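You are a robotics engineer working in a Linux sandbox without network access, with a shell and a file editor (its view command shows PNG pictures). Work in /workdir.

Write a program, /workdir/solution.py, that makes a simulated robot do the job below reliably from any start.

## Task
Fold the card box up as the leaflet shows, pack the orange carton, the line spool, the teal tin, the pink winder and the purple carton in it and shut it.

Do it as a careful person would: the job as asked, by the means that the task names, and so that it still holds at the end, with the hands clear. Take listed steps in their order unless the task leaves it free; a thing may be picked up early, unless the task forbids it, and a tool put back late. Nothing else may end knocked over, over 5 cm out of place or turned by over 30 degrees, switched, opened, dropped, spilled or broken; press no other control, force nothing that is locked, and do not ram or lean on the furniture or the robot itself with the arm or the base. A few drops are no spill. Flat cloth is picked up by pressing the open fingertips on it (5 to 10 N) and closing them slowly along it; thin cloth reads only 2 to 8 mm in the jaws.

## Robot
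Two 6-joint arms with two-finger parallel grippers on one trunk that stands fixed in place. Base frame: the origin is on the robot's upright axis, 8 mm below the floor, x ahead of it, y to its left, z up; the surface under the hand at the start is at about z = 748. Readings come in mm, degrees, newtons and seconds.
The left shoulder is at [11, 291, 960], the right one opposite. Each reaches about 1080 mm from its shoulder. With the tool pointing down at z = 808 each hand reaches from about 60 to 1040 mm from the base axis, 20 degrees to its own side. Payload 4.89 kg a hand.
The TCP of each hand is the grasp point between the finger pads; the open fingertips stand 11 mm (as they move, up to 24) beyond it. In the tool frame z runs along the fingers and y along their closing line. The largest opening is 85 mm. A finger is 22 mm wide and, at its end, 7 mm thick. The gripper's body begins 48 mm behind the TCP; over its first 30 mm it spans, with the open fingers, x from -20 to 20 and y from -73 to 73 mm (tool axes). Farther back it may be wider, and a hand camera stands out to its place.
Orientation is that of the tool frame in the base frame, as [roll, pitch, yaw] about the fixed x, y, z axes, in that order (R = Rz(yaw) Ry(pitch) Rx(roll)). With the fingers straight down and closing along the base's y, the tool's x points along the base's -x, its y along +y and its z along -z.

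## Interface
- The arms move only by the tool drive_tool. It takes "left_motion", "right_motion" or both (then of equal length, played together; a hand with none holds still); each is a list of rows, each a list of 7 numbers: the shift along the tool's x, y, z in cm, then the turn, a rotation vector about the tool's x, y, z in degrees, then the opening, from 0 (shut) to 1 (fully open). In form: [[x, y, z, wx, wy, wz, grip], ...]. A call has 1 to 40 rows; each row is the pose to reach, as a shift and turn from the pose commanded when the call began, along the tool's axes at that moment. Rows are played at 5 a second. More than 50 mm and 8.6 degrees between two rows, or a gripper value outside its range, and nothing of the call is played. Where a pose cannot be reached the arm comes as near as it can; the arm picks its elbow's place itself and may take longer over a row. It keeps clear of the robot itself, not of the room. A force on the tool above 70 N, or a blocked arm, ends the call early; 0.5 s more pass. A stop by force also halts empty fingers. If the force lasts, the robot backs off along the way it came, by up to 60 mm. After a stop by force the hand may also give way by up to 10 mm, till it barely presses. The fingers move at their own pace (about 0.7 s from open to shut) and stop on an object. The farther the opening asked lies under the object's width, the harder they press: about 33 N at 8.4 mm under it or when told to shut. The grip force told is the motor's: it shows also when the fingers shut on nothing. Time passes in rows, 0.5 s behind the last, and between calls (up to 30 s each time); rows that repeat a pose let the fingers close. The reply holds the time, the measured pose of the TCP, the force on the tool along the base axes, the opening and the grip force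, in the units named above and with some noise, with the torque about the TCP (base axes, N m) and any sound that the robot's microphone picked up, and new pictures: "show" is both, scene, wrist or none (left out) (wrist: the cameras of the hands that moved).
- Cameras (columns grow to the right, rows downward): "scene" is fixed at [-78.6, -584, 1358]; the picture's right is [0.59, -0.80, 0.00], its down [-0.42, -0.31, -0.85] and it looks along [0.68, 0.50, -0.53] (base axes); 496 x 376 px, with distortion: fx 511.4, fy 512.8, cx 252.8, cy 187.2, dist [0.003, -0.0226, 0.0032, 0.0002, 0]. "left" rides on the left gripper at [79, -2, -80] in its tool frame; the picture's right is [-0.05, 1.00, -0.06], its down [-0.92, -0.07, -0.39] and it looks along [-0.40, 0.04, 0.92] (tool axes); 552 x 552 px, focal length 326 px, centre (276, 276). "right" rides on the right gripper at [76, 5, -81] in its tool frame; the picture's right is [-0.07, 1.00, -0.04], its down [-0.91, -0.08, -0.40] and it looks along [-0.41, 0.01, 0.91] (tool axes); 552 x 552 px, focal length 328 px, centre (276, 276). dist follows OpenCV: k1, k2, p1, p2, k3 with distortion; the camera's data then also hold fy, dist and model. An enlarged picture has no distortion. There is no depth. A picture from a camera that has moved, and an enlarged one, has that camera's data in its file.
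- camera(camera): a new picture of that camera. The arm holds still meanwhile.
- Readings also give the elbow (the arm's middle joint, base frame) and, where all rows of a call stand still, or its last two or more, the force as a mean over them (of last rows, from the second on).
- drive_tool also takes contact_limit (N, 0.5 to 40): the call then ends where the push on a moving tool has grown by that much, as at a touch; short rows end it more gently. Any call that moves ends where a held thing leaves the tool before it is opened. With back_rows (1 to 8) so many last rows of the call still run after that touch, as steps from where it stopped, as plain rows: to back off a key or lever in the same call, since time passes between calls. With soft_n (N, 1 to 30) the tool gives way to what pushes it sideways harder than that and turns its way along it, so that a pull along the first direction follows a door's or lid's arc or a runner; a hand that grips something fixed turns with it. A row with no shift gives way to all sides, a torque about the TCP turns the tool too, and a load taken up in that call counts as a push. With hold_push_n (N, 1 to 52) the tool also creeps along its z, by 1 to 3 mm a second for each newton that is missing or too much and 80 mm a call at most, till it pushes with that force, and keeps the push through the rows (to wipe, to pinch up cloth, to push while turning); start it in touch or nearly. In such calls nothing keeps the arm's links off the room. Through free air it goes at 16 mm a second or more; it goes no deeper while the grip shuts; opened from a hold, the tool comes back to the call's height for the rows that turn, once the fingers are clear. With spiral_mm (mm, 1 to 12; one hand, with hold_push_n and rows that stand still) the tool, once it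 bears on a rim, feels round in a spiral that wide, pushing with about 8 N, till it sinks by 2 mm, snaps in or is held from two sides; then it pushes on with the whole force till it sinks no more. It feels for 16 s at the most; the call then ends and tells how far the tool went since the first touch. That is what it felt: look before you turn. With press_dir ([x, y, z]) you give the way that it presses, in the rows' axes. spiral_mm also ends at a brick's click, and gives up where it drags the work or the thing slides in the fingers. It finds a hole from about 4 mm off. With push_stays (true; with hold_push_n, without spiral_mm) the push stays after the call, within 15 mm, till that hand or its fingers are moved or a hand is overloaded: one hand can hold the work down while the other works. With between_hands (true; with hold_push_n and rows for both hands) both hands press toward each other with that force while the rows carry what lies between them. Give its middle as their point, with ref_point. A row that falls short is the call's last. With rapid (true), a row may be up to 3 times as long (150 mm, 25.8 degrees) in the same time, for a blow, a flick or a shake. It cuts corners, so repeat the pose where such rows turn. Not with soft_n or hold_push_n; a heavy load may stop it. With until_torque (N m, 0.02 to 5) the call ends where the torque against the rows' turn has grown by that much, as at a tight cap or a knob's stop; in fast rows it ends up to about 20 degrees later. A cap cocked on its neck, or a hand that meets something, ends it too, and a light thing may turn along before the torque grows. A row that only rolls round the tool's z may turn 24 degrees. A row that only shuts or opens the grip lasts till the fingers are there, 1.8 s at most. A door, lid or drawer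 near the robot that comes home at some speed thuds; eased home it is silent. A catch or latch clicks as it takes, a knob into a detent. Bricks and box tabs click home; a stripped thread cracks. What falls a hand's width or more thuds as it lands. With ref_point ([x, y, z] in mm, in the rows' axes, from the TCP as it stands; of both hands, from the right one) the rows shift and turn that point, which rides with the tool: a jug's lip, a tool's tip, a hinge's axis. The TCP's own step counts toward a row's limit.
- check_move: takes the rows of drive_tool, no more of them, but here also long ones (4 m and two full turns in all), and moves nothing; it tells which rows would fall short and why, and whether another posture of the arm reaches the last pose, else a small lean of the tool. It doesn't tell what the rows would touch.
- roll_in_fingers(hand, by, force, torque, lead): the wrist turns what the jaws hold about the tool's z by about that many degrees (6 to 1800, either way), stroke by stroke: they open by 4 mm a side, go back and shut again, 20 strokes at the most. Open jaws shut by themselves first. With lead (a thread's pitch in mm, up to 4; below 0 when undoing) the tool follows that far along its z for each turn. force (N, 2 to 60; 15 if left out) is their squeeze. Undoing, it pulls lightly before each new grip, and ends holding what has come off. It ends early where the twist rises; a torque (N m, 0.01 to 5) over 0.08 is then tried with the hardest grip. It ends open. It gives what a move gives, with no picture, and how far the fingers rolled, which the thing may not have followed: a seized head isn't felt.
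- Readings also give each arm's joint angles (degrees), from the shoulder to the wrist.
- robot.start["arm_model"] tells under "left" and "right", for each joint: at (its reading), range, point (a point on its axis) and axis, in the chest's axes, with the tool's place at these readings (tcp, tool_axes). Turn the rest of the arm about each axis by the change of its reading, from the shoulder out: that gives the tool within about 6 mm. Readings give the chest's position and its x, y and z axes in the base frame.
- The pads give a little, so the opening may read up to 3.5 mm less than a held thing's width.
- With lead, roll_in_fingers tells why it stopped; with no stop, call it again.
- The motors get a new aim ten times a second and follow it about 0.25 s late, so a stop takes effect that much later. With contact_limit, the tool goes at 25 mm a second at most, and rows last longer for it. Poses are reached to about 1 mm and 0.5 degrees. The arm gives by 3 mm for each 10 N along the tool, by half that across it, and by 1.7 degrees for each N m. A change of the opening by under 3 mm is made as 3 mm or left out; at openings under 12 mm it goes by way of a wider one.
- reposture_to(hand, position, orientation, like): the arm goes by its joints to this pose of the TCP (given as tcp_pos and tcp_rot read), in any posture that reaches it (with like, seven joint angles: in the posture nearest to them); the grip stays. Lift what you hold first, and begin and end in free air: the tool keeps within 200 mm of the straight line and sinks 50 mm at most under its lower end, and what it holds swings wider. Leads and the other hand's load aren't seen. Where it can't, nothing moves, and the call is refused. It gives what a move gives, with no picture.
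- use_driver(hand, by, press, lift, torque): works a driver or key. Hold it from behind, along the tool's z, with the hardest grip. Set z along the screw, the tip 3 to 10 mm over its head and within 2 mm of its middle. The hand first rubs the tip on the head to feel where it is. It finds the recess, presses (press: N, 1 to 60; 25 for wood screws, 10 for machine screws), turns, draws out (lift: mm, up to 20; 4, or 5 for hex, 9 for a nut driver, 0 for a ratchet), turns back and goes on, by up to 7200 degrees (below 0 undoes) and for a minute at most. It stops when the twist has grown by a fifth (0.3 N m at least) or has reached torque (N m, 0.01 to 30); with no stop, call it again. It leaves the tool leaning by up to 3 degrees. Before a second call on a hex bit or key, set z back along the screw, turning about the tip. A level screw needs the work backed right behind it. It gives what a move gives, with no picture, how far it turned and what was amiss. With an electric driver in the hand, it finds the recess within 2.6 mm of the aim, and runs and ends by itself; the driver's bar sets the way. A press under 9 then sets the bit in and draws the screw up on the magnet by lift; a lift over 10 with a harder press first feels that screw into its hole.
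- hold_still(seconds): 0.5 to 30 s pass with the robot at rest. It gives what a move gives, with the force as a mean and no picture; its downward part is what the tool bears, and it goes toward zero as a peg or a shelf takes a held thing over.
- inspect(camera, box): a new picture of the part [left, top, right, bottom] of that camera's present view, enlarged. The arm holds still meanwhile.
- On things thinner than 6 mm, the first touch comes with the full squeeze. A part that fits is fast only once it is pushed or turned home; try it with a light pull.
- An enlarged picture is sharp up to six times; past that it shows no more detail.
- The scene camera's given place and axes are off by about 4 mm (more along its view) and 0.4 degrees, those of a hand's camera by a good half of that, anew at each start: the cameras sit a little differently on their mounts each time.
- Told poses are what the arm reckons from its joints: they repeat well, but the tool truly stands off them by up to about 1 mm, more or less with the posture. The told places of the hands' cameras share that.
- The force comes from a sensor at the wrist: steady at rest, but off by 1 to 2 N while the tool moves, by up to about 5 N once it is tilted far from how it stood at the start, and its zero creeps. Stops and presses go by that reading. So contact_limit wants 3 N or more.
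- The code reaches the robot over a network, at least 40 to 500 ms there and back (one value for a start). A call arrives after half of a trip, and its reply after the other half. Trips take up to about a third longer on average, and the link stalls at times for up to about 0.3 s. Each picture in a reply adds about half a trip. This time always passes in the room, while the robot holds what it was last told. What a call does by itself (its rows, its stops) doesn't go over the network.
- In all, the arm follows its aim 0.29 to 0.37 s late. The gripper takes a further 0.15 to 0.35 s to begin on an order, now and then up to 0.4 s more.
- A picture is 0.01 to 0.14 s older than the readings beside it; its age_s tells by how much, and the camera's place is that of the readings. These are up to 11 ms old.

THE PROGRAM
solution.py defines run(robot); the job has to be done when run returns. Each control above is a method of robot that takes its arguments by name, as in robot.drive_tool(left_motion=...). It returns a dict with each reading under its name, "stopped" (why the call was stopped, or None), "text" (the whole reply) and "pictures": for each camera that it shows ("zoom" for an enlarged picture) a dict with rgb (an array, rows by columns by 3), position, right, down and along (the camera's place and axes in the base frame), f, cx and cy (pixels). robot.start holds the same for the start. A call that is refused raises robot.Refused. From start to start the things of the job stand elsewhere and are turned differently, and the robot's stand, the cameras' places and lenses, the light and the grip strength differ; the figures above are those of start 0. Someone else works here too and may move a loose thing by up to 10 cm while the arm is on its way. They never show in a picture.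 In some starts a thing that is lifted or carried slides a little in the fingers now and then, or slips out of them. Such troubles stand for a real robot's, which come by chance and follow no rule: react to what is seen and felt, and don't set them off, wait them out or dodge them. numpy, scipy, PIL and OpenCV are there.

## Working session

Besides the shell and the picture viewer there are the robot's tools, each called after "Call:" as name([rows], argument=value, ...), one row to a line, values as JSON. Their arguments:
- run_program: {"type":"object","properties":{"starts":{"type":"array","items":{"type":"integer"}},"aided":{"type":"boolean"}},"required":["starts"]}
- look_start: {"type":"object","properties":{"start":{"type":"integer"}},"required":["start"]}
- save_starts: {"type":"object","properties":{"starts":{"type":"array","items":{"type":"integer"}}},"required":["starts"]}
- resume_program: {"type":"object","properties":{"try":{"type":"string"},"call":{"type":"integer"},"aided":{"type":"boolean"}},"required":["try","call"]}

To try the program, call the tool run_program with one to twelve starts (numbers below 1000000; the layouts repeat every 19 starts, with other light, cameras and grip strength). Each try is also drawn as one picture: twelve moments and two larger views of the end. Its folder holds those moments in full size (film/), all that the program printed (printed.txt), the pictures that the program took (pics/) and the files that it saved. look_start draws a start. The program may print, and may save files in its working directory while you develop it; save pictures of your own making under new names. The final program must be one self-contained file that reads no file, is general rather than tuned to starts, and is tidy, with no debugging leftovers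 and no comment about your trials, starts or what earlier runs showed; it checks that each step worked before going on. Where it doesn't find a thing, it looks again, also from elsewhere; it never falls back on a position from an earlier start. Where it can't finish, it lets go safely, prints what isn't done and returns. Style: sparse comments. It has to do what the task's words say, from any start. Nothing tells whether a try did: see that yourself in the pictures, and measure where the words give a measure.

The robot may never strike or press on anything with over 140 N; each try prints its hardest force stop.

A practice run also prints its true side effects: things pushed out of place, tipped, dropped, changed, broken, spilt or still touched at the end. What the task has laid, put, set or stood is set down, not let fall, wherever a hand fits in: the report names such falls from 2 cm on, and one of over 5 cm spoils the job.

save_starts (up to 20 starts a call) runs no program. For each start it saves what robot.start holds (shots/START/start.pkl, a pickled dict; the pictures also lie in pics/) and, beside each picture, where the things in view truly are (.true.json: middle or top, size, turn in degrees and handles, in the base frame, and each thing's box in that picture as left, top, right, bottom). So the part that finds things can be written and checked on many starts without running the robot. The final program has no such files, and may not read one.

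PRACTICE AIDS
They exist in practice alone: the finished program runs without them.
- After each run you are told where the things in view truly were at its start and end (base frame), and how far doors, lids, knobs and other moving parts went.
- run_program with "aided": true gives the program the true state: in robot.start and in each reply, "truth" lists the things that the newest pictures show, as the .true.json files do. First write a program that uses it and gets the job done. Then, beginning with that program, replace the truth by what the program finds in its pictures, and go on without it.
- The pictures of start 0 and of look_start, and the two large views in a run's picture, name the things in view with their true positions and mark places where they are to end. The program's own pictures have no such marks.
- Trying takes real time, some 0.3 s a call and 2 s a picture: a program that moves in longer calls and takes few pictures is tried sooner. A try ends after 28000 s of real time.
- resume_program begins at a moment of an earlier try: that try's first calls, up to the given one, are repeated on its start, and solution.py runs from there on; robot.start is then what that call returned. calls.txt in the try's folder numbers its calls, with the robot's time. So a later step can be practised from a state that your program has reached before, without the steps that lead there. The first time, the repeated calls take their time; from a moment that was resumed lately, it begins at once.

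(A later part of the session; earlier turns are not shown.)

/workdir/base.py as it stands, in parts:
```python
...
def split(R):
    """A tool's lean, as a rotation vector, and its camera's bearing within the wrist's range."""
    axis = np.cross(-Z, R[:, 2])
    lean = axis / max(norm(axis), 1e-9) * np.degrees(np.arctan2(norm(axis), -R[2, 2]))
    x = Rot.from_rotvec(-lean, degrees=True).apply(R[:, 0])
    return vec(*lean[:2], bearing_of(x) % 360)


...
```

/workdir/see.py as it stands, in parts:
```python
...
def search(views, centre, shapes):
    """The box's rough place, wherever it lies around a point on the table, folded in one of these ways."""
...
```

View /workdir/v/a.png

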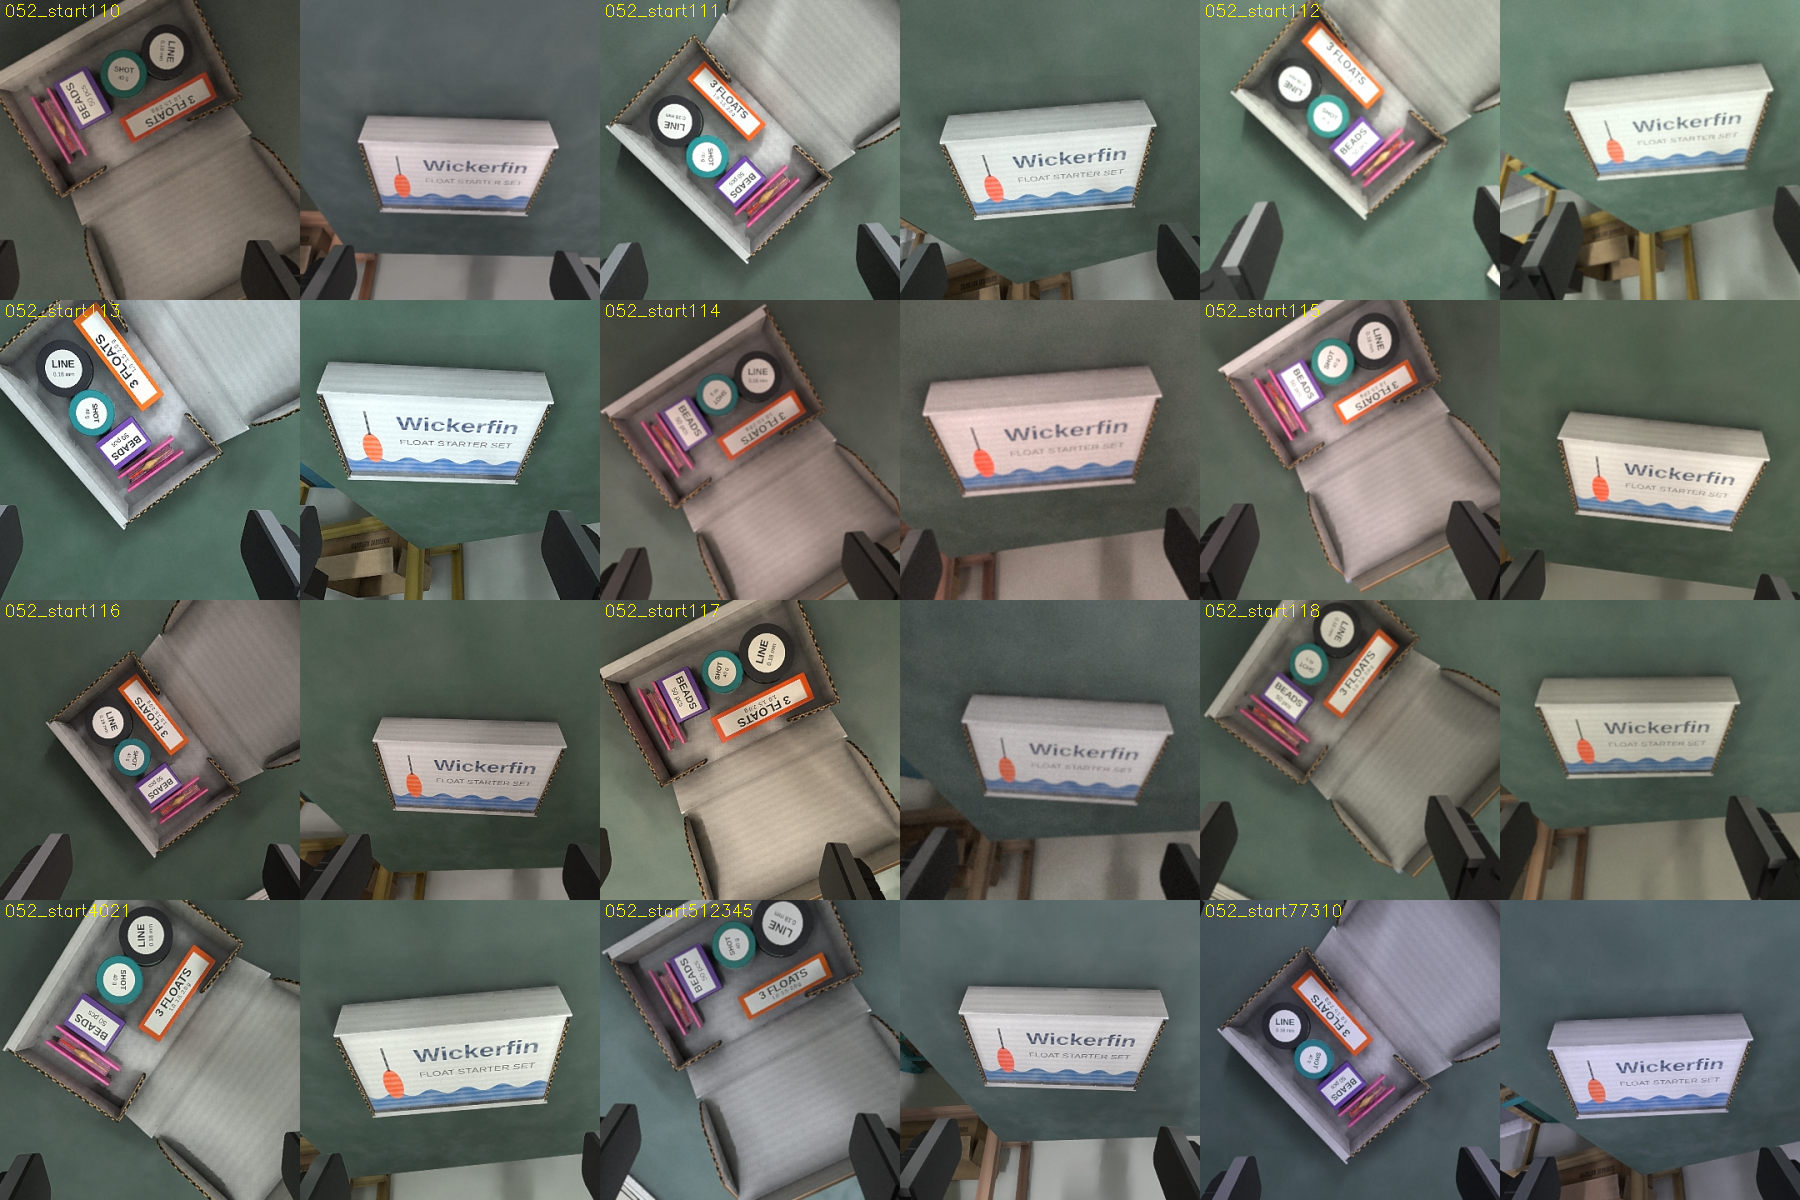

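```bash
cd /workdir && ./mk 'STOP=7' && grep -n -B14 -A14 "above 70\|70 N\|MISSED" runs/039_start1/log.txt | cut -c1-200 | head -60
```

```text
37-30 t100 carry<set_aside L[289.4,76.0,54.8] F[-1,-0,-1] w23.1/21
38-31 t101 set_down<set_aside L[289.4,76.0,45.0] F[-0,-1,-0] w23.1/21
39-32 t106 set_down<set_aside L[289.3,75.9,5.9] F[-0,0,1] w23.1/22
40-   ! stopped in row 14 (left hand): touch
41-33 t108 set_down<set_aside L[289.4,76.0,6.0] F[0,-0,1] w29.0/0
42-34 t110 set_down<set_aside L[289.4,76.3,59.8] F[-0,-0,-1] w29.0/0
43-35 t113 travel<rest<approach L[129.3,295.8,170.6] F[0,-0,-1] w0.0/32
44-36 t116 travel<look<approach R[-184.8,-0.2,74.6] F[0,-0,-0] w84.7/0 |  box[-1,-1,2] -0.3 tilt0
45-37 t118 grasp<set_aside R[-184.7,-0.7,45.8] F[0,0,0] w64.8/0
46-38 t121 lower<grasp<set_aside R[-184.2,-0.6,7.4] F[0,0,0] w64.8/0
47-39 t123 grasp<set_aside R[-184.7,0.1,7.3] F[-0,-0,-0] w44.8/17
48-40 t125 carry<grasp<set_aside R[-184.5,-0.7,54.8] F[0,-0,-1] w44.8/17
49-41 t128 carry<set_aside R[-154.9,-148.7,52.9] F[0,1,0] w41.6/0
50-   ! stopped in row 7 (right hand): the held thing left the tool; the commanded pose is now the measured one
51:   MISSED 41 set_aside ('teal tin',) stopped in row 7 (right hand): the held thing left the tool; the commanded pose is now the measured one
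52-42 t130 retreat R[-154.8,-148.8,54.3] F[0,-0,-0] w49.7/0
53-43 t133 retreat R[-155.0,-148.3,169.1] F[1,0,-0] w49.7/0
54-44 t136 travel<look<approach R[-184.0,0.1,74.9] F[0,0,-0] w85.0/0 |  box[-1,-1,2] -0.3 tilt0
55-45 t140 travel<look<overview L[101.3,182.3,390.0] F[0,0,-1] w85.0/0 R[-83.9,-101.7,389.7] F[-0,1,-1] w85.0/0 |  box[-1,-1,2] -0.3 tilt0
56-46 t143 travel<look<overview L[189.2,314.8,329.5] F[-0,-1,-1] w85.0/0 R[-173.1,-236.3,329.7] F[1,0,0] w85.0/0 |  box[-1,-1,2] -0.3 tilt0
57-47 t148 travel<look<overview L[59.3,281.3,300.3] F[1,-0,-0] w85.0/0 R[-194.3,-102.8,300.1] F[0,-0,-0] w85.0/0 |  box[-1,-1,2] -0.3 tilt0
58-48 t153 travel<look<overview L[167.7,210.0,299.3] F[-1,-0,0] w85.0/0 R[-85.0,-174.4,300.3] F[1,0,-0] w85.0/0 |  box[-1,-1,2] -0.3 tilt0
59-49 t157 travel<look<overview L[272.5,440.5,330.8] F[1,0,-0] w85.0/0 R[-255.7,-361.0,329.9] F[1,0,-0] w85.0/0 |  box[-1,-1,2] -0.3 tilt0
60:   MISSED 49 set_aside ('teal tin',) the teal tin is not to be seen
61-50 t161 travel<look<overview L[102.1,180.8,388.8] F[0,0,-1] w85.0/0 R[-85.3,-102.6,389.7] F[1,-0,-0] w85.0/0 |  box[-1,-1,2] -0.3 tilt0
62-51 t165 travel<look<overview L[190.2,315.6,329.4] F[1,-0,-0] w85.0/0 R[-173.4,-236.1,329.5] F[1,1,-0] w85.0/0 |  box[-1,-1,2] -0.3 tilt0
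63-52 t169 travel<look<overview L[58.6,281.5,299.7] F[0,0,0] w85.0/0 R[-193.2,-102.4,300.4] F[0,-0,0] w85.0/0 |  box[-1,-1,2] -0.3 tilt0
64-53 t175 travel<look<overview L[167.7,209.5,299.9] F[-0,0,-0] w85.0/0 R[-85.0,-174.8,299.9] F[0,1,-0] w85.0/0 |  box[-1,-1,2] -0.3 tilt0
65-54 t179 travel<look<overview L[270.6,441.2,330.2] F[0,-0,-1] w85.0/0 R[-255.7,-361.3,330.3] F[1,0,-1] w85.0/0 |  box[-1,-1,2] -0.3 tilt0
66:   MISSED 54 set_aside ('teal tin',) the teal tin is not to be seen
67-55 t183 travel<look<overview L[102.1,181.3,390.1] F[1,0,-0] w85.0/0 R[-85.2,-102.6,391.3] F[-0,-0,-0] w85.0/0 |  box[-1,-1,2] -0.3 tilt0
68-56 t186 travel<look<overview L[189.3,315.7,329.2] F[0,-0,-1] w85.0/0 R[-173.8,-235.7,329.9] F[1,1,-0] w85.0/0 |  box[-1,-1,2] -0.3 tilt0
69-57 t191 travel<look<overview L[58.5,281.1,301.0] F[-0,-0,-0] w85.0/0 R[-193.3,-103.3,300.0] F[0,-0,0] w85.0/0 |  box[-1,-1,2] -0.3 tilt0
70-58 t197 travel<look<overview L[168.2,210.3,300.3] F[-0,-0,-1] w85.0/0 R[-85.1,-174.6,300.1] F[0,1,-0] w85.0/0 |  box[-1,-1,2] -0.3 tilt0
71-59 t201 travel<look<overview L[271.2,441.1,329.2] F[-0,-1,0] w85.0/0 R[-255.0,-362.4,329.3] F[1,0,-1] w85.0/0 |  box[-1,-1,2] -0.3 tilt0
72:   MISSED 59 set_aside ('teal tin',) the teal tin is not to be seen
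73:   MISSED 59 raise_side () the teal tin is not to be seen
74-60 t204 travel<rest<look_down L[127.9,295.8,171.0] F[1,-0,-0] w0.0/35
75-61 t209 travel<look<look_down R[46.8,10.4,201.3] F[0,-0,0] w85.0/0 |  box[-1,-1,2] -0.3 tilt0
76-   fit True like 0.99/1.00 at 563,-186,740 33 back 0 err -0.4,-0.7,-0.4
77-62 t212 travel<rest<hands_at R[-178.7,-172.1,169.8] F[1,0,-1] w0.0/22
78-63 t216 travel<hold<hands_at L[35.9,-0.1,49.5] F[-0,-1,0] w30.1/0
79-64 t219 lower<press<hold L[35.0,-0.4,13.4] F[-0,-1,1] w30.1/0
80-65 t221 press<hold<hands_at L[35.1,-1.0,6.4] F[-4,5,38] w31.5/7
81-66 t225 travel<prise<overfold l[35.2,-1.1,6.4] F[-4,5,38] w31.5/7 R[-148.6,-1.0,49.9] F[0,0,1] w0.0/23
82-67 t227 prise<overfold<raise_side l[35.1,-1.2,6.4] F[-4,5,38] w31.5/7 R[-148.1,0.1,6.1] F[0,-0,-0] w0.0/23 lean -0.2,0.0
83-68 t230 prise<overfold<raise_side l[37.0,-1.5,6.5] F[1,3,37] w31.5/6 R[-138.2,0.1,0.3] F[-18,0,5] w0.0/32 lean -0.2,-1.2
84-69 t234 prise<overfold<raise_side l[39.4,-1.3,6.3] F[5,4,37] w31.5/6 R[-116.6,0.3,33.1] F[-15,2,18] w0.0/33 lean -0.1,-2.0
85-70 t236 prise<overfold<raise_side l[39.4,-1.4,6.3] F[5,5,37] w31.5/6 R[-145.5,0.2,36.6] F[1,-0,-1] w0.0/23 lean 0.0,-0.2
86-71 t242 overfold<raise_side l[39.1,-1.3,6.3] F[5,4,37] w31.5/6 R[-74.7,0.0,14.5] F[-12,2,22] w0.0/33
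87-72 t251 pause<overfold<raise_side l[39.1,-1.5,6.3] F[5,4,37] w31.5/6 r[-71.8,-0.1,9.9] F[-3,0,9] w0.0/33
--
206-   fit True like 1.00/0.72 at 542,-192,740 -10 back 0 err 0.5,-1.7,0.0
207-== step 6 roll the front wall call 166
208-167 t557 travel<roll_front R[0.0,-144.3,74.1] F[1,1,-1] w0.0/35
209-168 t560 travel<hold<roll_front L[1.3,21.1,49.1] F[2,-0,0] w50.4/0
210-169 t563 lower<press<hold L[0.4,20.4,15.8] F[1,-2,0] w50.4/0
211-170 t566 press<hold<roll_front L[0.8,20.1,8.5] F[-5,1,39] w52.5/11
212-171 t571 roll_front l[1.0,20.1,8.5] F[-4,1,39] w52.1/11 R[0.3,-62.0,42.9] F[-0,-6,4] w0.0/32
213-172 t573 roll_front l[0.9,20.1,8.6] F[-3,0,38] w52.1/10 R[1.0,-60.2,40.6] F[-4,-5,29] w0.0/33
```

Call:
run_program(starts=[115], aided=true)

```text
start 115: the program ran to its end; ended at 453 s after 173 calls; force stops 0; side effects: set box roll is still touched; picture: runs/053_start115/film.png
truly, at the start (base frame, mm): card box middle [563.0, -187.0, 741.0], turned 33.0 degrees; orange carton middle [700.0, -18.0, 750.0], turned -94.0 degrees; card box inside top [562.0, -185.0, 743.0], turned 33.0 degrees; line spool middle [608.0, -395.0, 749.0], turned 8.0 degrees; teal tin middle [408.0, -288.0, 751.0], turned 144.0 degrees; pink winder middle [470.0, -460.0, 750.0], turned -171.0 degrees; purple carton middle [590.0, 71.0, 750.0], turned 111.0 degrees; card box left front ear middle [514.0, -314.0, 741.0], turned to 0.0 degrees (shut 90.0, open 0.0); card box right lid wing middle [563.0, -3.0, 741.0], turned to 0.0 degrees (shut 90.0, open 0.0); card box inner wall middle [630.0, -289.0, 741.0], turned to 0.0 degrees (shut 90.0, open 0.0); card box lid flap middle [442.0, -3.0, 741.0], turned to 0.0 degrees (shut 90.0, open 0.0); card box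 wall top middle [618.0, -271.0, 741.0], turned to -0.0 degrees (shut 90.0, open 0.0); card box right back ear middle [613.0, -61.0, 741.0], turned to 0.0 degrees (shut 90.0, open 0.0); card box lid middle [480.0, -60.0, 741.0], turned to -0.0 degrees (shut 90.0, open 0.0); card box left side middle [471.0, -248.0, 741.0], turned to 0.0 degrees (shut 90.0, open 0.0); card box front wall middle [606.0, -252.0, 741.0], turned to -0.0 degrees (shut 90.0, open 0.0)
truly, at the end (base frame, mm): card box middle [544.0, -190.0, 742.0], turned -9.0 degrees; orange carton middle [762.0, 36.0, 750.0], turned -95.0 degrees; card box inside top [544.0, -189.0, 743.0], turned -9.0 degrees; line spool middle [609.0, -403.0, 749.0], turned 8.0 degrees; teal tin middle [526.0, -409.0, 751.0], turned 144.0 degrees; pink winder middle [470.0, -460.0, 750.0], turned -171.0 degrees; purple carton middle [592.0, 112.0, 750.0], turned 111.0 degrees; card box wall top middle [535.0, -245.0, 780.0], turned to 88.7 degrees (shut 90.0, open 0.0); card box inner wall middle [535.0, -241.0, 761.0], turned to 90.2 degrees (shut 90.0, open 0.0); card box front wall middle [534.0, -249.0, 761.0], turned to 90.3 degrees (shut 90.0, open 0.0); card box left front ear middle [468.0, -234.0, 760.0], turned to 89.7 degrees (shut 90.0, open 0.0); card box right front ear middle [601.0, -256.0, 760.0], turned to 89.7 degrees (shut 90.0, open 0.0); card box left side middle [454.0, -175.0, 761.0], turned to 92.0 degrees (shut 90.0, open 0.0); card box right side middle [634.0, -205.0, 761.0], turned to 92.0 degrees (shut 90.0, open 0.0); card box left back ear middle [485.0, -126.0, 760.0], turned to 94.2 degrees (shut 90.0, open 0.0); card box right back ear middle [621.0, -148.0, 760.0], turned to 94.0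 degrees (shut 90.0, open 0.0)
truly, parts that move: card box left front ear turns from 90 (shut) to 0 (open) degrees: 0 at the start, -68.3 to 169.1 on the way, 89.7 at the end; card box right lid wing turns from 90 (shut) to 0 (open) degrees: 0 at the start, 0 to 0.1 on the way, 0.1 at the end; card box inner wall turns from 90 (shut) to 0 (open) degrees: 0 at the start, 0 to 105.7 on the way, 90.2 at the end; card box lid flap turns from 90 (shut) to 0 (open) degrees: 0 at the start, 0 to 0 on the way, 0 at the end; card box wall top turns from 90 (shut) to 0 (open) degrees: -0 at the start, -0 to 97 on the way, 88.7 at the end; card box right back ear turns from 90 (shut) to 0 (open) degrees: 0 at the start, -69.5 to 168.9 on the way, 94 at the end; card box lid turns from 90 (shut) to 0 (open) degrees: -0 at the start, -0 to 0.1 on the way, -0 at the end; card box left side turns from 90 (shut) to 0 (open) degrees: 0 at the start, 0 to 157.2 on the way, 92 at the end
finished
t=453 FW=90 IW=90 LBE=94 LFE=89 LS=92 RBE=94 RFE=89 RS=92 WT=88
```

```bash
cd /workdir && sed -n '/== step 6/,$p' runs/053_start115/log.txt | cut -c1-170; echo; sed -n '/== step 6/,/== step 7/p' runs/039_start1/log.txt | cut -c1-170 | sed -n 8,22p; echo; python3 - <<'E'
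for r in ('052_start115','053_start115'):
    t=[float(l.split()[1]) for l in open(f'/workdir/runs/{r}/calls.txt') if l[0].isdigit()]
    print(r,' '.join('%d:%.1f'%(i+1,t[i]-t[i-1]) for i in range(148,min(len(t),182))))
E
```

```text
== step 6 roll the front wall call 152
153 t404 travel<tuck_front<roll_front R[0.1,-144.7,75.2] F[1,0,-1] w0.0/23
154 t407 travel<hold<tuck_front L[-0.5,19.9,48.7] F[0,2,0] w49.7/0
155 t409 lower<press<hold L[-0.0,19.7,15.1] F[1,2,0] w49.7/0
156 t411 press<hold<tuck_front L[0.9,19.6,8.1] F[-5,2,37] w53.7/10
157 t416 tuck_front<roll_front l[1.1,19.6,8.1] F[-4,2,37] w53.7/10 R[-0.1,-61.1,42.9] F[-2,-3,5] w0.0/18
158 t418 tuck_front<roll_front l[1.0,19.7,8.1] F[-4,2,36] w53.7/9 R[0.1,-59.2,40.3] F[-4,-4,28] w0.0/18
159 t419 release<tuck_front<roll_front L[-0.2,23.3,39.9] F[0,2,-0] w75.6/0 r[0.3,-59.3,40.1] F[-5,-5,29] w0.0/18
160 t421 tuck_front<roll_front L[-0.5,-25.5,77.0] F[1,1,0] w0.0/22 r[0.4,-59.2,40.0] F[-5,-4,29] w0.0/18
161 t425 tuck_front<roll_front L[-0.4,-14.7,31.9] F[-3,1,11] w0.0/18 r[1.0,-59.5,39.3] F[-4,-5,27] w0.0/18
162 t427 tuck_front<roll_front L[0.2,-24.9,10.6] F[-0,6,2] w0.0/18 r[1.1,-60.0,38.9] F[-4,-6,26] w0.0/18
163 t429 tuck_front<roll_front L[0.6,-34.0,9.3] F[0,22,-0] w0.0/18 r[1.8,-62.3,38.9] F[-3,-14,26] w0.0/18
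164 t431 tuck_front<roll_front L[0.7,-42.7,9.3] F[-1,25,0] w0.0/18 r[2.0,-61.7,39.2] F[-2,-12,26] w0.0/18
165 t433 tuck_front<roll_front L[1.3,-45.4,9.7] F[-3,33,2] w0.0/18 r[2.8,-64.1,38.9] F[-1,-21,25] w0.0/18
166 t434 tuck_front<roll_front L[1.6,-48.3,9.7] F[-3,41,3] w0.0/17 r[3.0,-67.0,39.0] F[0,-28,24] w0.0/18
167 t436 tuck_front<roll_front L[1.9,-48.6,9.1] F[-4,34,16] w0.0/19 r[3.2,-67.1,39.0] F[1,-28,24] w0.0/18
   ! heard: click, click
168 t439 tuck_front<roll_front L[-0.2,-9.4,46.9] F[1,1,-0] w0.0/22 r[2.8,-61.4,39.2] F[-0,-11,26] w0.0/19
169 t442 travel<rest<tuck_front L[-91.5,312.1,171.2] F[1,-0,-0] w0.0/22 r[2.7,-61.2,39.2] F[0,-11,26] w0.0/18
170 t445 release<tuck_front<roll_front R[0.1,-57.9,88.7] F[1,1,-2] w24.8/0
171 t447 travel<look<look_down R[26.5,75.7,201.7] F[0,-1,0] w84.8/0 | FW=89 IW=98 LBE=94 RBE=94 RS=92 WT=80 box[1,3,2] 1.0 tilt0
   fit True like 1.00/0.81 at 544,-190,740 -9 back 0 err -0.1,0.3,0.4
172 t450 travel<roll_front R[-0.3,-57.3,55.2] F[1,-0,-0] w0.0/23
173 t453 roll_front R[-1.0,-55.8,40.7] F[-7,1,24] w0.0/18

173 t576 release<roll_front L[0.0,23.7,40.3] F[1,-1,-0] w74.9/0 r[1.1,-60.3,40.2] F[-5,-6,30] w0.0/33
174 t578 roll_front L[-0.9,-24.9,76.9] F[1,-0,0] w0.0/34 r[1.3,-60.2,40.2] F[-4,-6,29] w0.0/33
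175 t583 roll_front L[-0.4,-13.3,30.9] F[-2,0,9] w0.0/32 r[1.6,-59.7,39.5] F[-3,-5,27] w0.0/32
176 t585 roll_front L[-0.4,-24.3,10.1] F[-0,2,1] w0.0/33 r[1.6,-60.1,39.2] F[-3,-6,27] w0.0/33
177 t588 roll_front L[0.0,-33.8,9.2] F[-0,18,0] w0.0/33 r[1.6,-62.6,39.1] F[-3,-13,25] w0.0/33
178 t590 roll_front L[0.2,-42.0,8.6] F[1,-0,0] w0.0/34
   ! heard: click, click / stops so far: 1, the hardest at 70 N / stopped in row 6 (right hand): the force on the tool passed its limit at 70 N (the readings are from aft
   MISSED 178 roll_front () stopped in row 6 (right hand): the force on the tool passed its limit at 70 N (the readings are from after the stop); the commanded pose is no
179 t592 retreat L[-0.1,-42.0,8.5] F[1,2,0] w8.0/0
   ! stops so far: 1, the hardest at 70 N
180 t597 retreat L[0.6,-42.7,167.7] F[2,-0,-0] w8.0/0
   ! stops so far: 1, the hardest at 70 N
181 t599 retreat R[1.8,-61.6,40.4] F[1,1,-1] w8.0/0
   ! stops so far: 1, the hardest at 70 N
182 t603 retreat R[1.5,-61.4,167.0] F[1,-2,-7] w8.0/0

052_start115 149:1.9 150:2.3 151:2.8 152:2.7 153:2.8 154:2.9 155:2.1 156:2.6 157:4.8 158:1.5 159:1.9 160:2.0 161:3.5 162:2.3 163:2.3 164:1.8 165:1.5 166:3.5 167:1.5 168:2.8 169:2.9 170:3.5 171:4.3 172:3.1 173:1.4 174:2.5 175:5.3 176:2.5 177:2.2 178:4.1 179:2.1 180:1.2 181:3.9 182:2.9
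053_start115 149:1.8 150:2.3 151:2.9 152:2.7 153:2.8 154:2.9 155:2.2 156:1.9 157:4.8 158:1.5 159:1.9 160:2.0 161:3.5 162:2.3 163:2.2 164:1.9 165:1.3 166:1.3 167:1.6 168:3.7 169:3.2 170:2.3 171:2.7 172:2.7 173:3.0
```

```bash
cd /workdir && for d in runs/051_* runs/052_*; do echo -n "${d#runs/} holds=$(grep -c hold_still $d/calls.txt) pics=$(ls $d/pics/*.png | wc -l); "; done; echo; grep -h "angle ('wing\|MISSED" runs/046_*/log.txt | tr -d '\n' | sed 's/   angle//g' | cut -c1-900; echo; grep hold_still runs/052_start117/calls.txt runs/051_start106/calls.txt runs/051_start109/calls.txt; cat runs/052_start117/pics/$(ls runs/052_start117/pics | grep json | tail -1)
```

```text
051_start100 holds=4 pics=56; 051_start101 holds=4 pics=53; 051_start102 holds=4 pics=52; 051_start103 holds=4 pics=60; 051_start104 holds=4 pics=49; 051_start105 holds=4 pics=54; 051_start106 holds=5 pics=49; 051_start107 holds=4 pics=53; 051_start108 holds=4 pics=56; 051_start109 holds=5 pics=53; 052_start110 holds=4 pics=48; 052_start111 holds=4 pics=49; 052_start112 holds=4 pics=54; 052_start113 holds=4 pics=49; 052_start114 holds=4 pics=51; 052_start115 holds=4 pics=62; 052_start116 holds=4 pics=55; 052_start117 holds=5 pics=50; 052_start118 holds=4 pics=55; 052_start4021 holds=4 pics=49; 052_start512345 holds=4 pics=58; 052_start77310 holds=4 pics=56; 
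 ('wing', -1) 94 ('wing', 1) 95   MISSED 323 shut () the lid does not stay shut   MISSED 330 shut () the lid does not stay shut ('wing', -1) 95 ('wing', 1) 96 ('wing', -1) 95 ('wing', 1) 95 ('wing', -1) 95 ('wing', 1) 89 ('wing', -1) 95 ('wing', 1) 96 ('wing', -1) 93 ('wing', 1) 95   MISSED 233 pack ('orange carton',) nothing is in the fingers ('wing', -1) 95 ('wing', 1) 95 ('wing', -1) 95 ('wing', 1) 95 ('wing', -1) 94 ('wing', 1) 95 ('wing', -1) 95 ('wing', 1) 96

runs/052_start117/calls.txt:44 122.5 s hold_still
runs/052_start117/calls.txt:65 187.9 s hold_still
runs/052_start117/calls.txt:184 519.8 s hold_still
runs/052_start117/calls.txt:209 587.2 s hold_still
runs/052_start117/calls.txt:227 639.6 s hold_still
runs/051_start106/calls.txt:46 131.3 s hold_still
runs/051_start106/calls.txt:60 177.0 s hold_still
runs/051_start106/calls.txt:181 515.0 s hold_still
runs/051_start106/calls.txt:198 566.4 s hold_still
runs/051_start106/calls.txt:216 620.1 s hold_still
runs/051_start109/calls.txt:59 164.6 s hold_still
runs/051_start109/calls.txt:80 228.0 s hold_still
runs/051_start109/calls.txt:201 569.7 s hold_still
runs/051_start109/calls.txt:222 630.1 s hold_still
runs/051_start109/calls.txt:240 685.8 s hold_still
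{"position": [649.0, 82.8, 961.2], "right": [0.9847, -0.1627, -0.0624], "down": [-0.0492, -0.6032, 0.796], "along": [-0.1671, -0.7807, -0.602], "f": 334.1, "cx": 276.0, "cy": 276.0, "age_s": 0.022}
```

```bash
cd /workdir && for r in 052_start117 051_start106 051_start109; do ls runs/$r/pics | grep png | tr '\n' ' ' | sed 's/.png//g; s/_right/r/g; s/_left/l/g'; echo; done
```

```text
000l 000r 000_scene 001l 001r 002l 002r 004l 004r 005l 005r 018r 019r 034r 047r 068l 077l 095r 117r 137l 145l 162r 184r 187r 195r 214r 234r 261r 262r 281r 292r 299r 301l 308l 313l 314l 320l 325l 327r 332r 338r 343r 344r 349r 354r 356r 362r 367r 375r 398l 
000l 000r 000_scene 001l 001r 002l 002r 004l 004r 005l 005r 017r 020l 033l 049r 071r 089l 111l 131r 139r 158r 179r 184r 192r 211r 231r 249r 250r 269r 280r 287r 290l 296l 301l 303r 309r 314r 316l 321l 327l 332l 334r 339r 345r 346r 353r 358r 367l 389l 
000l 000r 000_scene 001l 001r 002l 002r 004l 004r 005l 005r 007l 007r 018r 021l 036r 051l 064r 084r 093r 110l 130r 150l 159r 177r 198r 203r 211r 230r 250r 272r 273r 292r 303r 310r 312l 319l 324l 325l 330l 336l 338r 343r 348r 354r 355r 360r 365r 366r 373r 378r 385r 408l 
```

```bash
cd /workdir && python3 - <<'E'
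import cv2,numpy as np
a=[cv2.imread(f'runs/{r}/pics/{n}_right.png') for r,n in (('052_start117',214),('051_start106',211),('051_start109',230))]
b=[cv2.imread(f'runs/{r}/pics/{n}_right.png') for r,n in (('052_start117',234),('051_start106',231),('051_start109',250))]
cv2.imwrite('v/a.png',np.vstack([np.hstack(a)[:460],np.hstack(b)[:460]]))
E
```

```text
(no output)
```

View /workdir/v/a.png

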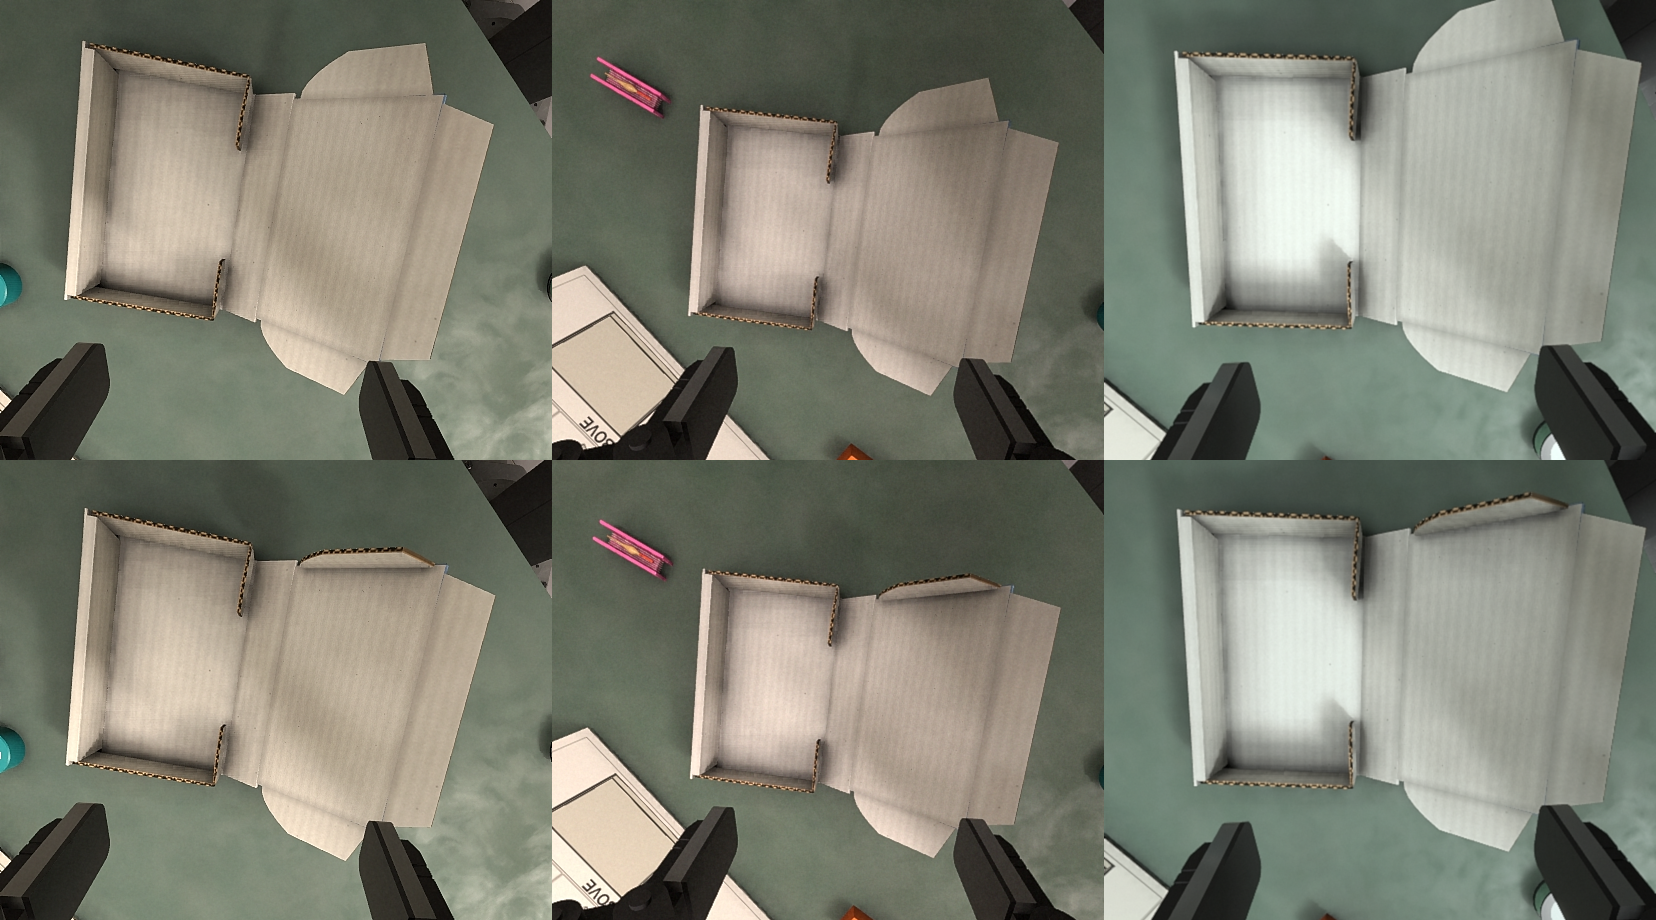

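```bash
cd /workdir && ./mk 'STOP=9' && for d in runs/046_*; do sed -n '/== step 8/,/== step 10/p' $d/log.txt | grep " prise<" | python3 -c "
import sys,re
o=[]
for l in sys.stdin:
    m=re.search(r' [LR]\[(.*?)\] F\[(.*?)\]',l); o.append('%s F%s'%(','.join(m.group(1).split(',')[::2]),','.join(m.group(2).split(',')[::2])))
print('${d#runs/046_}',' | '.join(x for i,x in enumerate(o) if i%4 in (1,2)))"; done
```

```text
start12 -126.7,0.0 F-22,7 | -109.1,26.9 F-13,18 | 127.6,0.1 F16,1 | 112.4,26.6 F11,10
start13 -127.1,0.3 F-21,9 | -109.8,26.8 F-15,20 | 128.4,0.6 F18,-0 | 113.2,26.8 F12,12
start14 -127.8,0.1 F-21,7 | -110.9,27.0 F-15,21 | 128.5,0.5 F18,-0 | 113.7,26.4 F11,12
start15 -126.7,0.0 F-18,9 | -110.4,26.1 F-15,18 | 127.5,0.5 F14,0 | 106.7,21.3 F0,0 | 127.3,0.9 F21,0 | 111.7,26.7 F12,14
start16 -128.4,0.1 F-21,7 | -111.2,26.9 F-12,16 | 128.2,0.5 F23,-0 | 112.8,27.0 F12,13
start17 -127.6,0.3 F-22,8 | -109.8,27.2 F-14,17 | 128.7,2.0 F19,0 | 114.5,26.6 F11,9
start18 -127.7,0.0 F-21,8 | -109.3,27.8 F-13,19 | 128.2,1.0 F20,0 | 112.9,26.8 F12,13
start2 -127.8,0.3 F-19,6 | -109.6,27.3 F-12,16 | 128.6,1.7 F21,-0 | 113.1,27.0 F11,11
start3 -127.9,-0.1 F-19,6 | -111.6,26.1 F-15,18 | 127.0,0.4 F17,0 | 111.8,26.7 F12,11
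start7 -127.3,0.4 F-23,9 | -109.7,26.5 F-16,18 | 128.3,0.6 F19,1 | 113.8,26.2 F11,11
```

Call:
run_program(starts=[106,109,117], aided=true)

```text
start 106: the program ran to its end; ended at 536 s after 188 calls; force stops 0; side effects: none; picture: runs/054_start106/film.png
truly, at the start (base frame, mm): card box middle [584.0, -9.0, 738.0], turned 88.0 degrees; orange carton middle [690.0, 179.0, 746.0], turned 104.0 degrees; card box inside top [582.0, -9.0, 739.0], turned 88.0 degrees; line spool middle [523.0, -291.0, 746.0], turned 137.0 degrees; teal tin middle [416.0, 201.0, 747.0], turned 23.0 degrees; pink winder middle [650.0, -248.0, 745.0], turned 22.0 degrees; purple carton middle [463.0, -358.0, 746.0], turned 159.0 degrees; card box right back ear middle [510.0, 104.0, 738.0], turned to 0.0 degrees (shut 90.0, open 0.0); card box right side middle [588.0, 101.0, 738.0], turned to 0.0 degrees (shut 90.0, open 0.0); card box right lid wing middle [434.0, 97.0, 738.0], turned to 0.0 degrees (shut 90.0, open 0.0); card box right front ear middle [667.0, 98.0, 738.0], turned to 0.0 degrees (shut 90.0, open 0.0); card box left side middle [580.0, -120.0, 738.0], turned to 0.0 degrees (shut 90.0, open 0.0); card box back wall middle [506.0, -7.0, 738.0], turned to -0.0 degrees (shut 90.0, open 0.0); card box left front ear middle [659.0, -122.0, 738.0], turned to 0.0 degrees (shut 90.0, open 0.0); card box left back ear middle [503.0, -117.0, 738.0], turned to 0.0 degrees (shut 90.0, open 0.0); card box lid middle [433.0, -4.0, 738.0], turned to -0.0 degrees (shut 90.0, open 0.0)
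truly, at the end (base frame, mm): card box middle [630.0, -66.0, 738.0], turned 45.0 degrees; orange carton middle [711.0, 221.0, 746.0], turned 103.0 degrees; card box inside top [629.0, -65.0, 739.0], turned 45.0 degrees; line spool middle [523.0, -291.0, 746.0], turned 137.0 degrees; teal tin middle [412.0, 216.0, 747.0], turned 23.0 degrees; pink winder middle [650.0, -248.0, 745.0], turned 22.0 degrees; purple carton middle [463.0, -358.0, 746.0], turned 159.0 degrees; card box lid flap middle [497.0, 67.0, 833.0], turned to 0.2 degrees (shut 90.0, open 0.0); card box right lid wing middle [606.0, 101.0, 794.0], turned to 0.3 degrees (shut 90.0, open 0.0); card box lid middle [536.0, 28.0, 792.0], turned to 0.1 degrees (shut 90.0, open 0.0); card box right back ear middle [641.0, 21.0, 756.0], turned to 93.2 degrees (shut 90.0, open 0.0); card box left lid wing middle [479.0, -37.0, 805.0], turned to 92.7 degrees (shut 90.0, open 0.0); card box back wall middle [578.0, -14.0, 749.0], turned to 36.2 degrees (shut 90.0, open 0.0); card box right side middle [695.0, -2.0, 757.0], turned to 92.0 degrees (shut 90.0, open 0.0); card box wall top middle [670.0, -106.0, 776.0], turned to 88.5 degrees (shut 90.0, open 0.0); card box left back ear middle [543.0, -77.0, 756.0], turned to 93.8 degrees (shut 90.0, open 0.0)
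truly, parts that move: card box right back ear turns from 90 (shut) to 0 (open) degrees: 0 at the start, -71.5 to 167.8 on the way, 93.2 at the end; card box right side turns from 90 (shut) to 0 (open) degrees: 0 at the start, 0 to 158.2 on the way, 92 at the end; card box right lid wing turns from 90 (shut) to 0 (open) degrees: 0 at the start, 0 to 0.3 on the way, 0.3 at the end; card box right front ear turns from 90 (shut) to 0 (open) degrees: 0 at the start, -71.5 to 169.3 on the way, 89.5 at the end; card box left side turns from 90 (shut) to 0 (open) degrees: 0 at the start, 0 to 158.2 on the way, 90 at the end; card box back wall turns from 90 (shut) to 0 (open) degrees: -0 at the start, -0.1 to 87.9 on the way, 36.2 at the end; card box left front ear turns from 90 (shut) to 0 (open) degrees: 0 at the start, -71.4 to 169 on the way, 89.5 at the end; card box left back ear turns from 90 (shut) to 0 (open) degrees: 0 at the start, -71.4 to 169.1 on the way, 93.8 at the end
finished
t=536 BW=36 FW=89 IW=90 LBE=93 LFE=89 LLW=92 LS=90 RBE=93 RFE=89 RS=92 WT=88

start 109: the program ran to its end; ended at 589 s after 207 calls; force stops 0; side effects: none; picture: runs/054_start109/film.png
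truly, at the start (base frame, mm): card box middle [521.0, -92.0, 745.0], turned -125.0 degrees; orange carton middle [771.0, -11.0, 753.0], turned -83.0 degrees; card box inside top [522.0, -93.0, 747.0], turned -125.0 degrees; line spool middle [620.0, 101.0, 753.0], turned 28.0 degrees; teal tin middle [598.0, -460.0, 753.0], turned -15.0 degrees; purple carton middle [761.0, -344.0, 754.0], turned 10.0 degrees; card box left front ear middle [519.0, 44.0, 745.0], turned to 0.0 degrees (shut 90.0, open 0.0); card box left side middle [584.0, -1.0, 745.0], turned to 0.0 degrees (shut 90.0, open 0.0); card box left back ear middle [648.0, -46.0, 745.0], turned to 0.0 degrees (shut 90.0, open 0.0); card box front wall middle [457.0, -47.0, 745.0], turned to -0.0 degrees (shut 90.0, open 0.0); card box wall top middle [438.0, -34.0, 745.0], turned to -0.0 degrees (shut 90.0, open 0.0); card box inner wall middle [420.0, -22.0, 745.0], turned to -0.0 degrees (shut 90.0, open 0.0); card box back wall middle [585.0, -137.0, 745.0], turned to -0.0 degrees (shut 90.0, open 0.0); card box left lid wing middle [704.0, -98.0, 745.0], turned to 0.0 degrees (shut 90.0, open 0.0); card box right lid wing middle [589.0, -263.0, 745.0], turned to 0.0 degrees (shut 90.0, open 0.0); card box right front ear middle [393.0, -137.0, 745.0], turned to -0.0 degrees (shut 90.0, open 0.0)
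truly, at the end (base frame, mm): card box middle [655.0, -173.0, 745.0], turned 45.0 degrees; orange carton middle [800.0, 54.0, 753.0], turned -83.0 degrees; card box inside top [654.0, -172.0, 747.0], turned 45.0 degrees; line spool middle [629.0, 141.0, 753.0], turned 28.0 degrees; teal tin middle [598.0, -460.0, 753.0], turned -15.0 degrees; pink winder middle [438.0, -364.0, 753.0], turned -101.0 degrees; purple carton middle [761.0, -344.0, 754.0], turned 10.0 degrees; card box lid flap middle [524.0, -39.0, 842.0], turned to 0.2 degrees (shut 90.0, open 0.0); card box right lid wing middle [633.0, -6.0, 802.0], turned to 0.4 degrees (shut 90.0, open 0.0); card box lid middle [562.0, -78.0, 801.0], turned to 0.1 degrees (shut 90.0, open 0.0); card box right back ear middle [667.0, -86.0, 763.0], turned to 94.5 degrees (shut 90.0, open 0.0); card box left lid wing middle [505.0, -143.0, 813.0], turned to 93.0 degrees (shut 90.0, open 0.0); card box back wall middle [603.0, -120.0, 757.0], turned to 36.9 degrees (shut 90.0, open 0.0); card box right side middle [720.0, -109.0, 765.0], turned to 92.0 degrees (shut 90.0, open 0.0); card box wall top middle [695.0, -213.0, 784.0], turned to 89.0 degrees (shut 90.0, open 0.0); card box left back ear middle [567.0, -183.0, 764.0], turned to 93.2 degrees (shut 90.0, open 0.0)
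truly, parts that move: card box left front ear turns from 90 (shut) to 0 (open) degrees: 0 at the start, -72.9 to 168.6 on the way, 89.5 at the end; card box left side turns from 90 (shut) to 0 (open) degrees: 0 at the start, 0 to 158.6 on the way, 89.9 at the end; card box left back ear turns from 90 (shut) to 0 (open) degrees: 0 at the start, -72.9 to 167.5 on the way, 93.2 at the end; card box front wall turns from 90 (shut) to 0 (open) degrees: -0 at the start, -0 to 91.7 on the way, 89.2 at the end; card box wall top turns from 90 (shut) to 0 (open) degrees: -0 at the start, -0 to 97.1 on the way, 89 at the end; card box inner wall turns from 90 (shut) to 0 (open) degrees: -0 at the start, -0 to 105.3 on the way, 89.9 at the end; card box back wall turns from 90 (shut) to 0 (open) degrees: -0 at the start, -0.1 to 87.8 on the way, 36.9 at the end; card box left lid wing turns from 90 (shut) to 0 (open) degrees: 0 at the start, 0 to 161.7 on the way, 93 at the end
finished
t=589 BW=36 FW=89 IW=89 LBE=93 LFE=89 LLW=93 LS=89 RBE=94 RFE=89 RS=92 WT=89

start 117: the program ran to its end; ended at 537 s after 190 calls; force stops 0; side effects: none; picture: runs/054_start117/film.png
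truly, at the start (base frame, mm): card box middle [577.0, -115.0, 742.0], turned -3.0 degrees; orange carton middle [764.0, 285.0, 752.0], turned 30.0 degrees; card box inside top [577.0, -113.0, 744.0], turned -3.0 degrees; line spool middle [430.0, 151.0, 750.0], turned 115.0 degrees; teal tin middle [782.0, -93.0, 751.0], turned 168.0 degrees; pink winder middle [626.0, -313.0, 750.0], turned -75.0 degrees; purple carton middle [769.0, -201.0, 751.0], turned -73.0 degrees; card box lid flap middle [587.0, 105.0, 742.0], turned to 0.0 degrees (shut 90.0, open 0.0); card box lid middle [584.0, 36.0, 742.0], turned to -0.0 degrees (shut 90.0, open 0.0); card box left lid wing middle [483.0, 43.0, 742.0], turned to 0.0 degrees (shut 90.0, open 0.0); card box back wall middle [581.0, -37.0, 742.0], turned to -0.0 degrees (shut 90.0, open 0.0); card box right lid wing middle [685.0, 34.0, 742.0], turned to 0.0 degrees (shut 90.0, open 0.0); card box left back ear middle [470.0, -32.0, 742.0], turned to 0.0 degrees (shut 90.0, open 0.0); card box inner wall middle [571.0, -237.0, 742.0], turned to 0.0 degrees (shut 90.0, open 0.0); card box wall top middle [572.0, -215.0, 742.0], turned to -0.0 degrees (shut 90.0, open 0.0); card box left front ear middle [463.0, -189.0, 742.0], turned to 0.0 degrees (shut 90.0, open 0.0)
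truly, at the end (base frame, mm): card box middle [684.0, -127.0, 742.0], turned 44.0 degrees; orange carton middle [764.0, 285.0, 752.0], turned 30.0 degrees; card box inside top [682.0, -126.0, 744.0], turned 44.0 degrees; line spool middle [430.0, 151.0, 750.0], turned 115.0 degrees; teal tin middle [852.0, -153.0, 751.0], turned 168.0 degrees; pink winder middle [532.0, -346.0, 750.0], turned -75.0 degrees; purple carton middle [823.0, -228.0, 751.0], turned -73.0 degrees; card box lid flap middle [551.0, 9.0, 835.0], turned to 0.2 degrees (shut 90.0, open 0.0); card box right lid wing middle [661.0, 41.0, 797.0], turned to 0.4 degrees (shut 90.0, open 0.0); card box lid middle [590.0, -31.0, 796.0], turned to 0.1 degrees (shut 90.0, open 0.0); card box right back ear middle [695.0, -40.0, 760.0], turned to 93.1 degrees (shut 90.0, open 0.0); card box left lid wing middle [532.0, -95.0, 808.0], turned to 93.7 degrees (shut 90.0, open 0.0); card box back wall middle [632.0, -74.0, 753.0], turned to 35.2 degrees (shut 90.0, open 0.0); card box right side middle [749.0, -64.0, 762.0], turned to 92.0 degrees (shut 90.0, open 0.0); card box wall top middle [723.0, -167.0, 781.0], turned to 88.1 degrees (shut 90.0, open 0.0); card box left back ear middle [596.0, -137.0, 761.0], turned to 93.3 degrees (shut 90.0, open 0.0)
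truly, parts that move: card box lid flap turns from 90 (shut) to 0 (open) degrees: 0 at the start, 0 to 0.2 on the way, 0.2 at the end; card box lid turns from 90 (shut) to 0 (open) degrees: -0 at the start, -0 to 4.5 on the way, 0.1 at the end; card box left lid wing turns from 90 (shut) to 0 (open) degrees: 0 at the start, 0 to 163.6 on the way, 93.7 at the end; card box back wall turns from 90 (shut) to 0 (open) degrees: -0 at the start, -0.2 to 84.9 on the way, 35.2 at the end; card box right lid wing turns from 90 (shut) to 0 (open) degrees: 0 at the start, 0 to 0.4 on the way, 0.4 at the end; card box left back ear turns from 90 (shut) to 0 (open) degrees: 0 at the start, -63.1 to 168.1 on the way, 93.3 at the end; card box inner wall turns from 90 (shut) to 0 (open) degrees: 0 at the start, 0 to 106.7 on the way, 90.8 at the end; card box wall top turns from 90 (shut) to 0 (open) degrees: -0 at the start, -0 to 96.9 on the way, 88.1 at the end
finished
t=537 BW=35 FW=89 IW=90 LBE=93 LFE=89 LLW=93 LS=89 RBE=93 RFE=89 RS=92 WT=88
```

```bash
cd /workdir && python3 - <<'E'
import cv2,numpy as np
a=[cv2.imread(f'runs/{r}/pics/{n}_right.png') for r,n in (('052_start117',261),('051_start106',249),('051_start109',272))]
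cv2.imwrite('v/a.png',np.hstack(a)[:440])
E
ls runs/054_start117/*.pkl | tail -3; python3 - <<'E'
for r,a,b in (('052_start117',190,212),('051_start106',186,200),('051_start109',206,224)):
    t=[float(l.split()[1]) for l in open(f'/workdir/runs/{r}/calls.txt') if l[0].isdigit()]
    print(r,' '.join('%d:%.1f'%(i+1,t[i]-t[i-1]) for i in range(a,b)))
E
```

```text
runs/054_start117/state7.pkl
runs/054_start117/state8.pkl
runs/054_start117/views.pkl
052_start117 191:3.6 192:3.3 193:1.1 194:2.9 195:4.2 196:1.5 197:2.5 198:3.3 199:1.4 200:1.1 201:2.6 202:3.3 203:1.4 204:1.1 205:2.7 206:3.4 207:1.3 208:5.5 209:3.6 210:2.5 211:2.4 212:3.3
051_start106 187:2.6 188:3.9 189:3.4 190:1.2 191:2.7 192:4.4 193:1.4 194:2.6 195:3.4 196:1.4 197:5.6 198:3.6 199:2.6 200:2.4
051_start109 207:2.6 208:3.9 209:3.4 210:1.3 211:2.0 212:4.5 213:1.5 214:2.6 215:3.5 216:1.5 217:1.2 218:2.7 219:3.4 220:1.5 221:5.6 222:3.7 223:2.6 224:2.5
```

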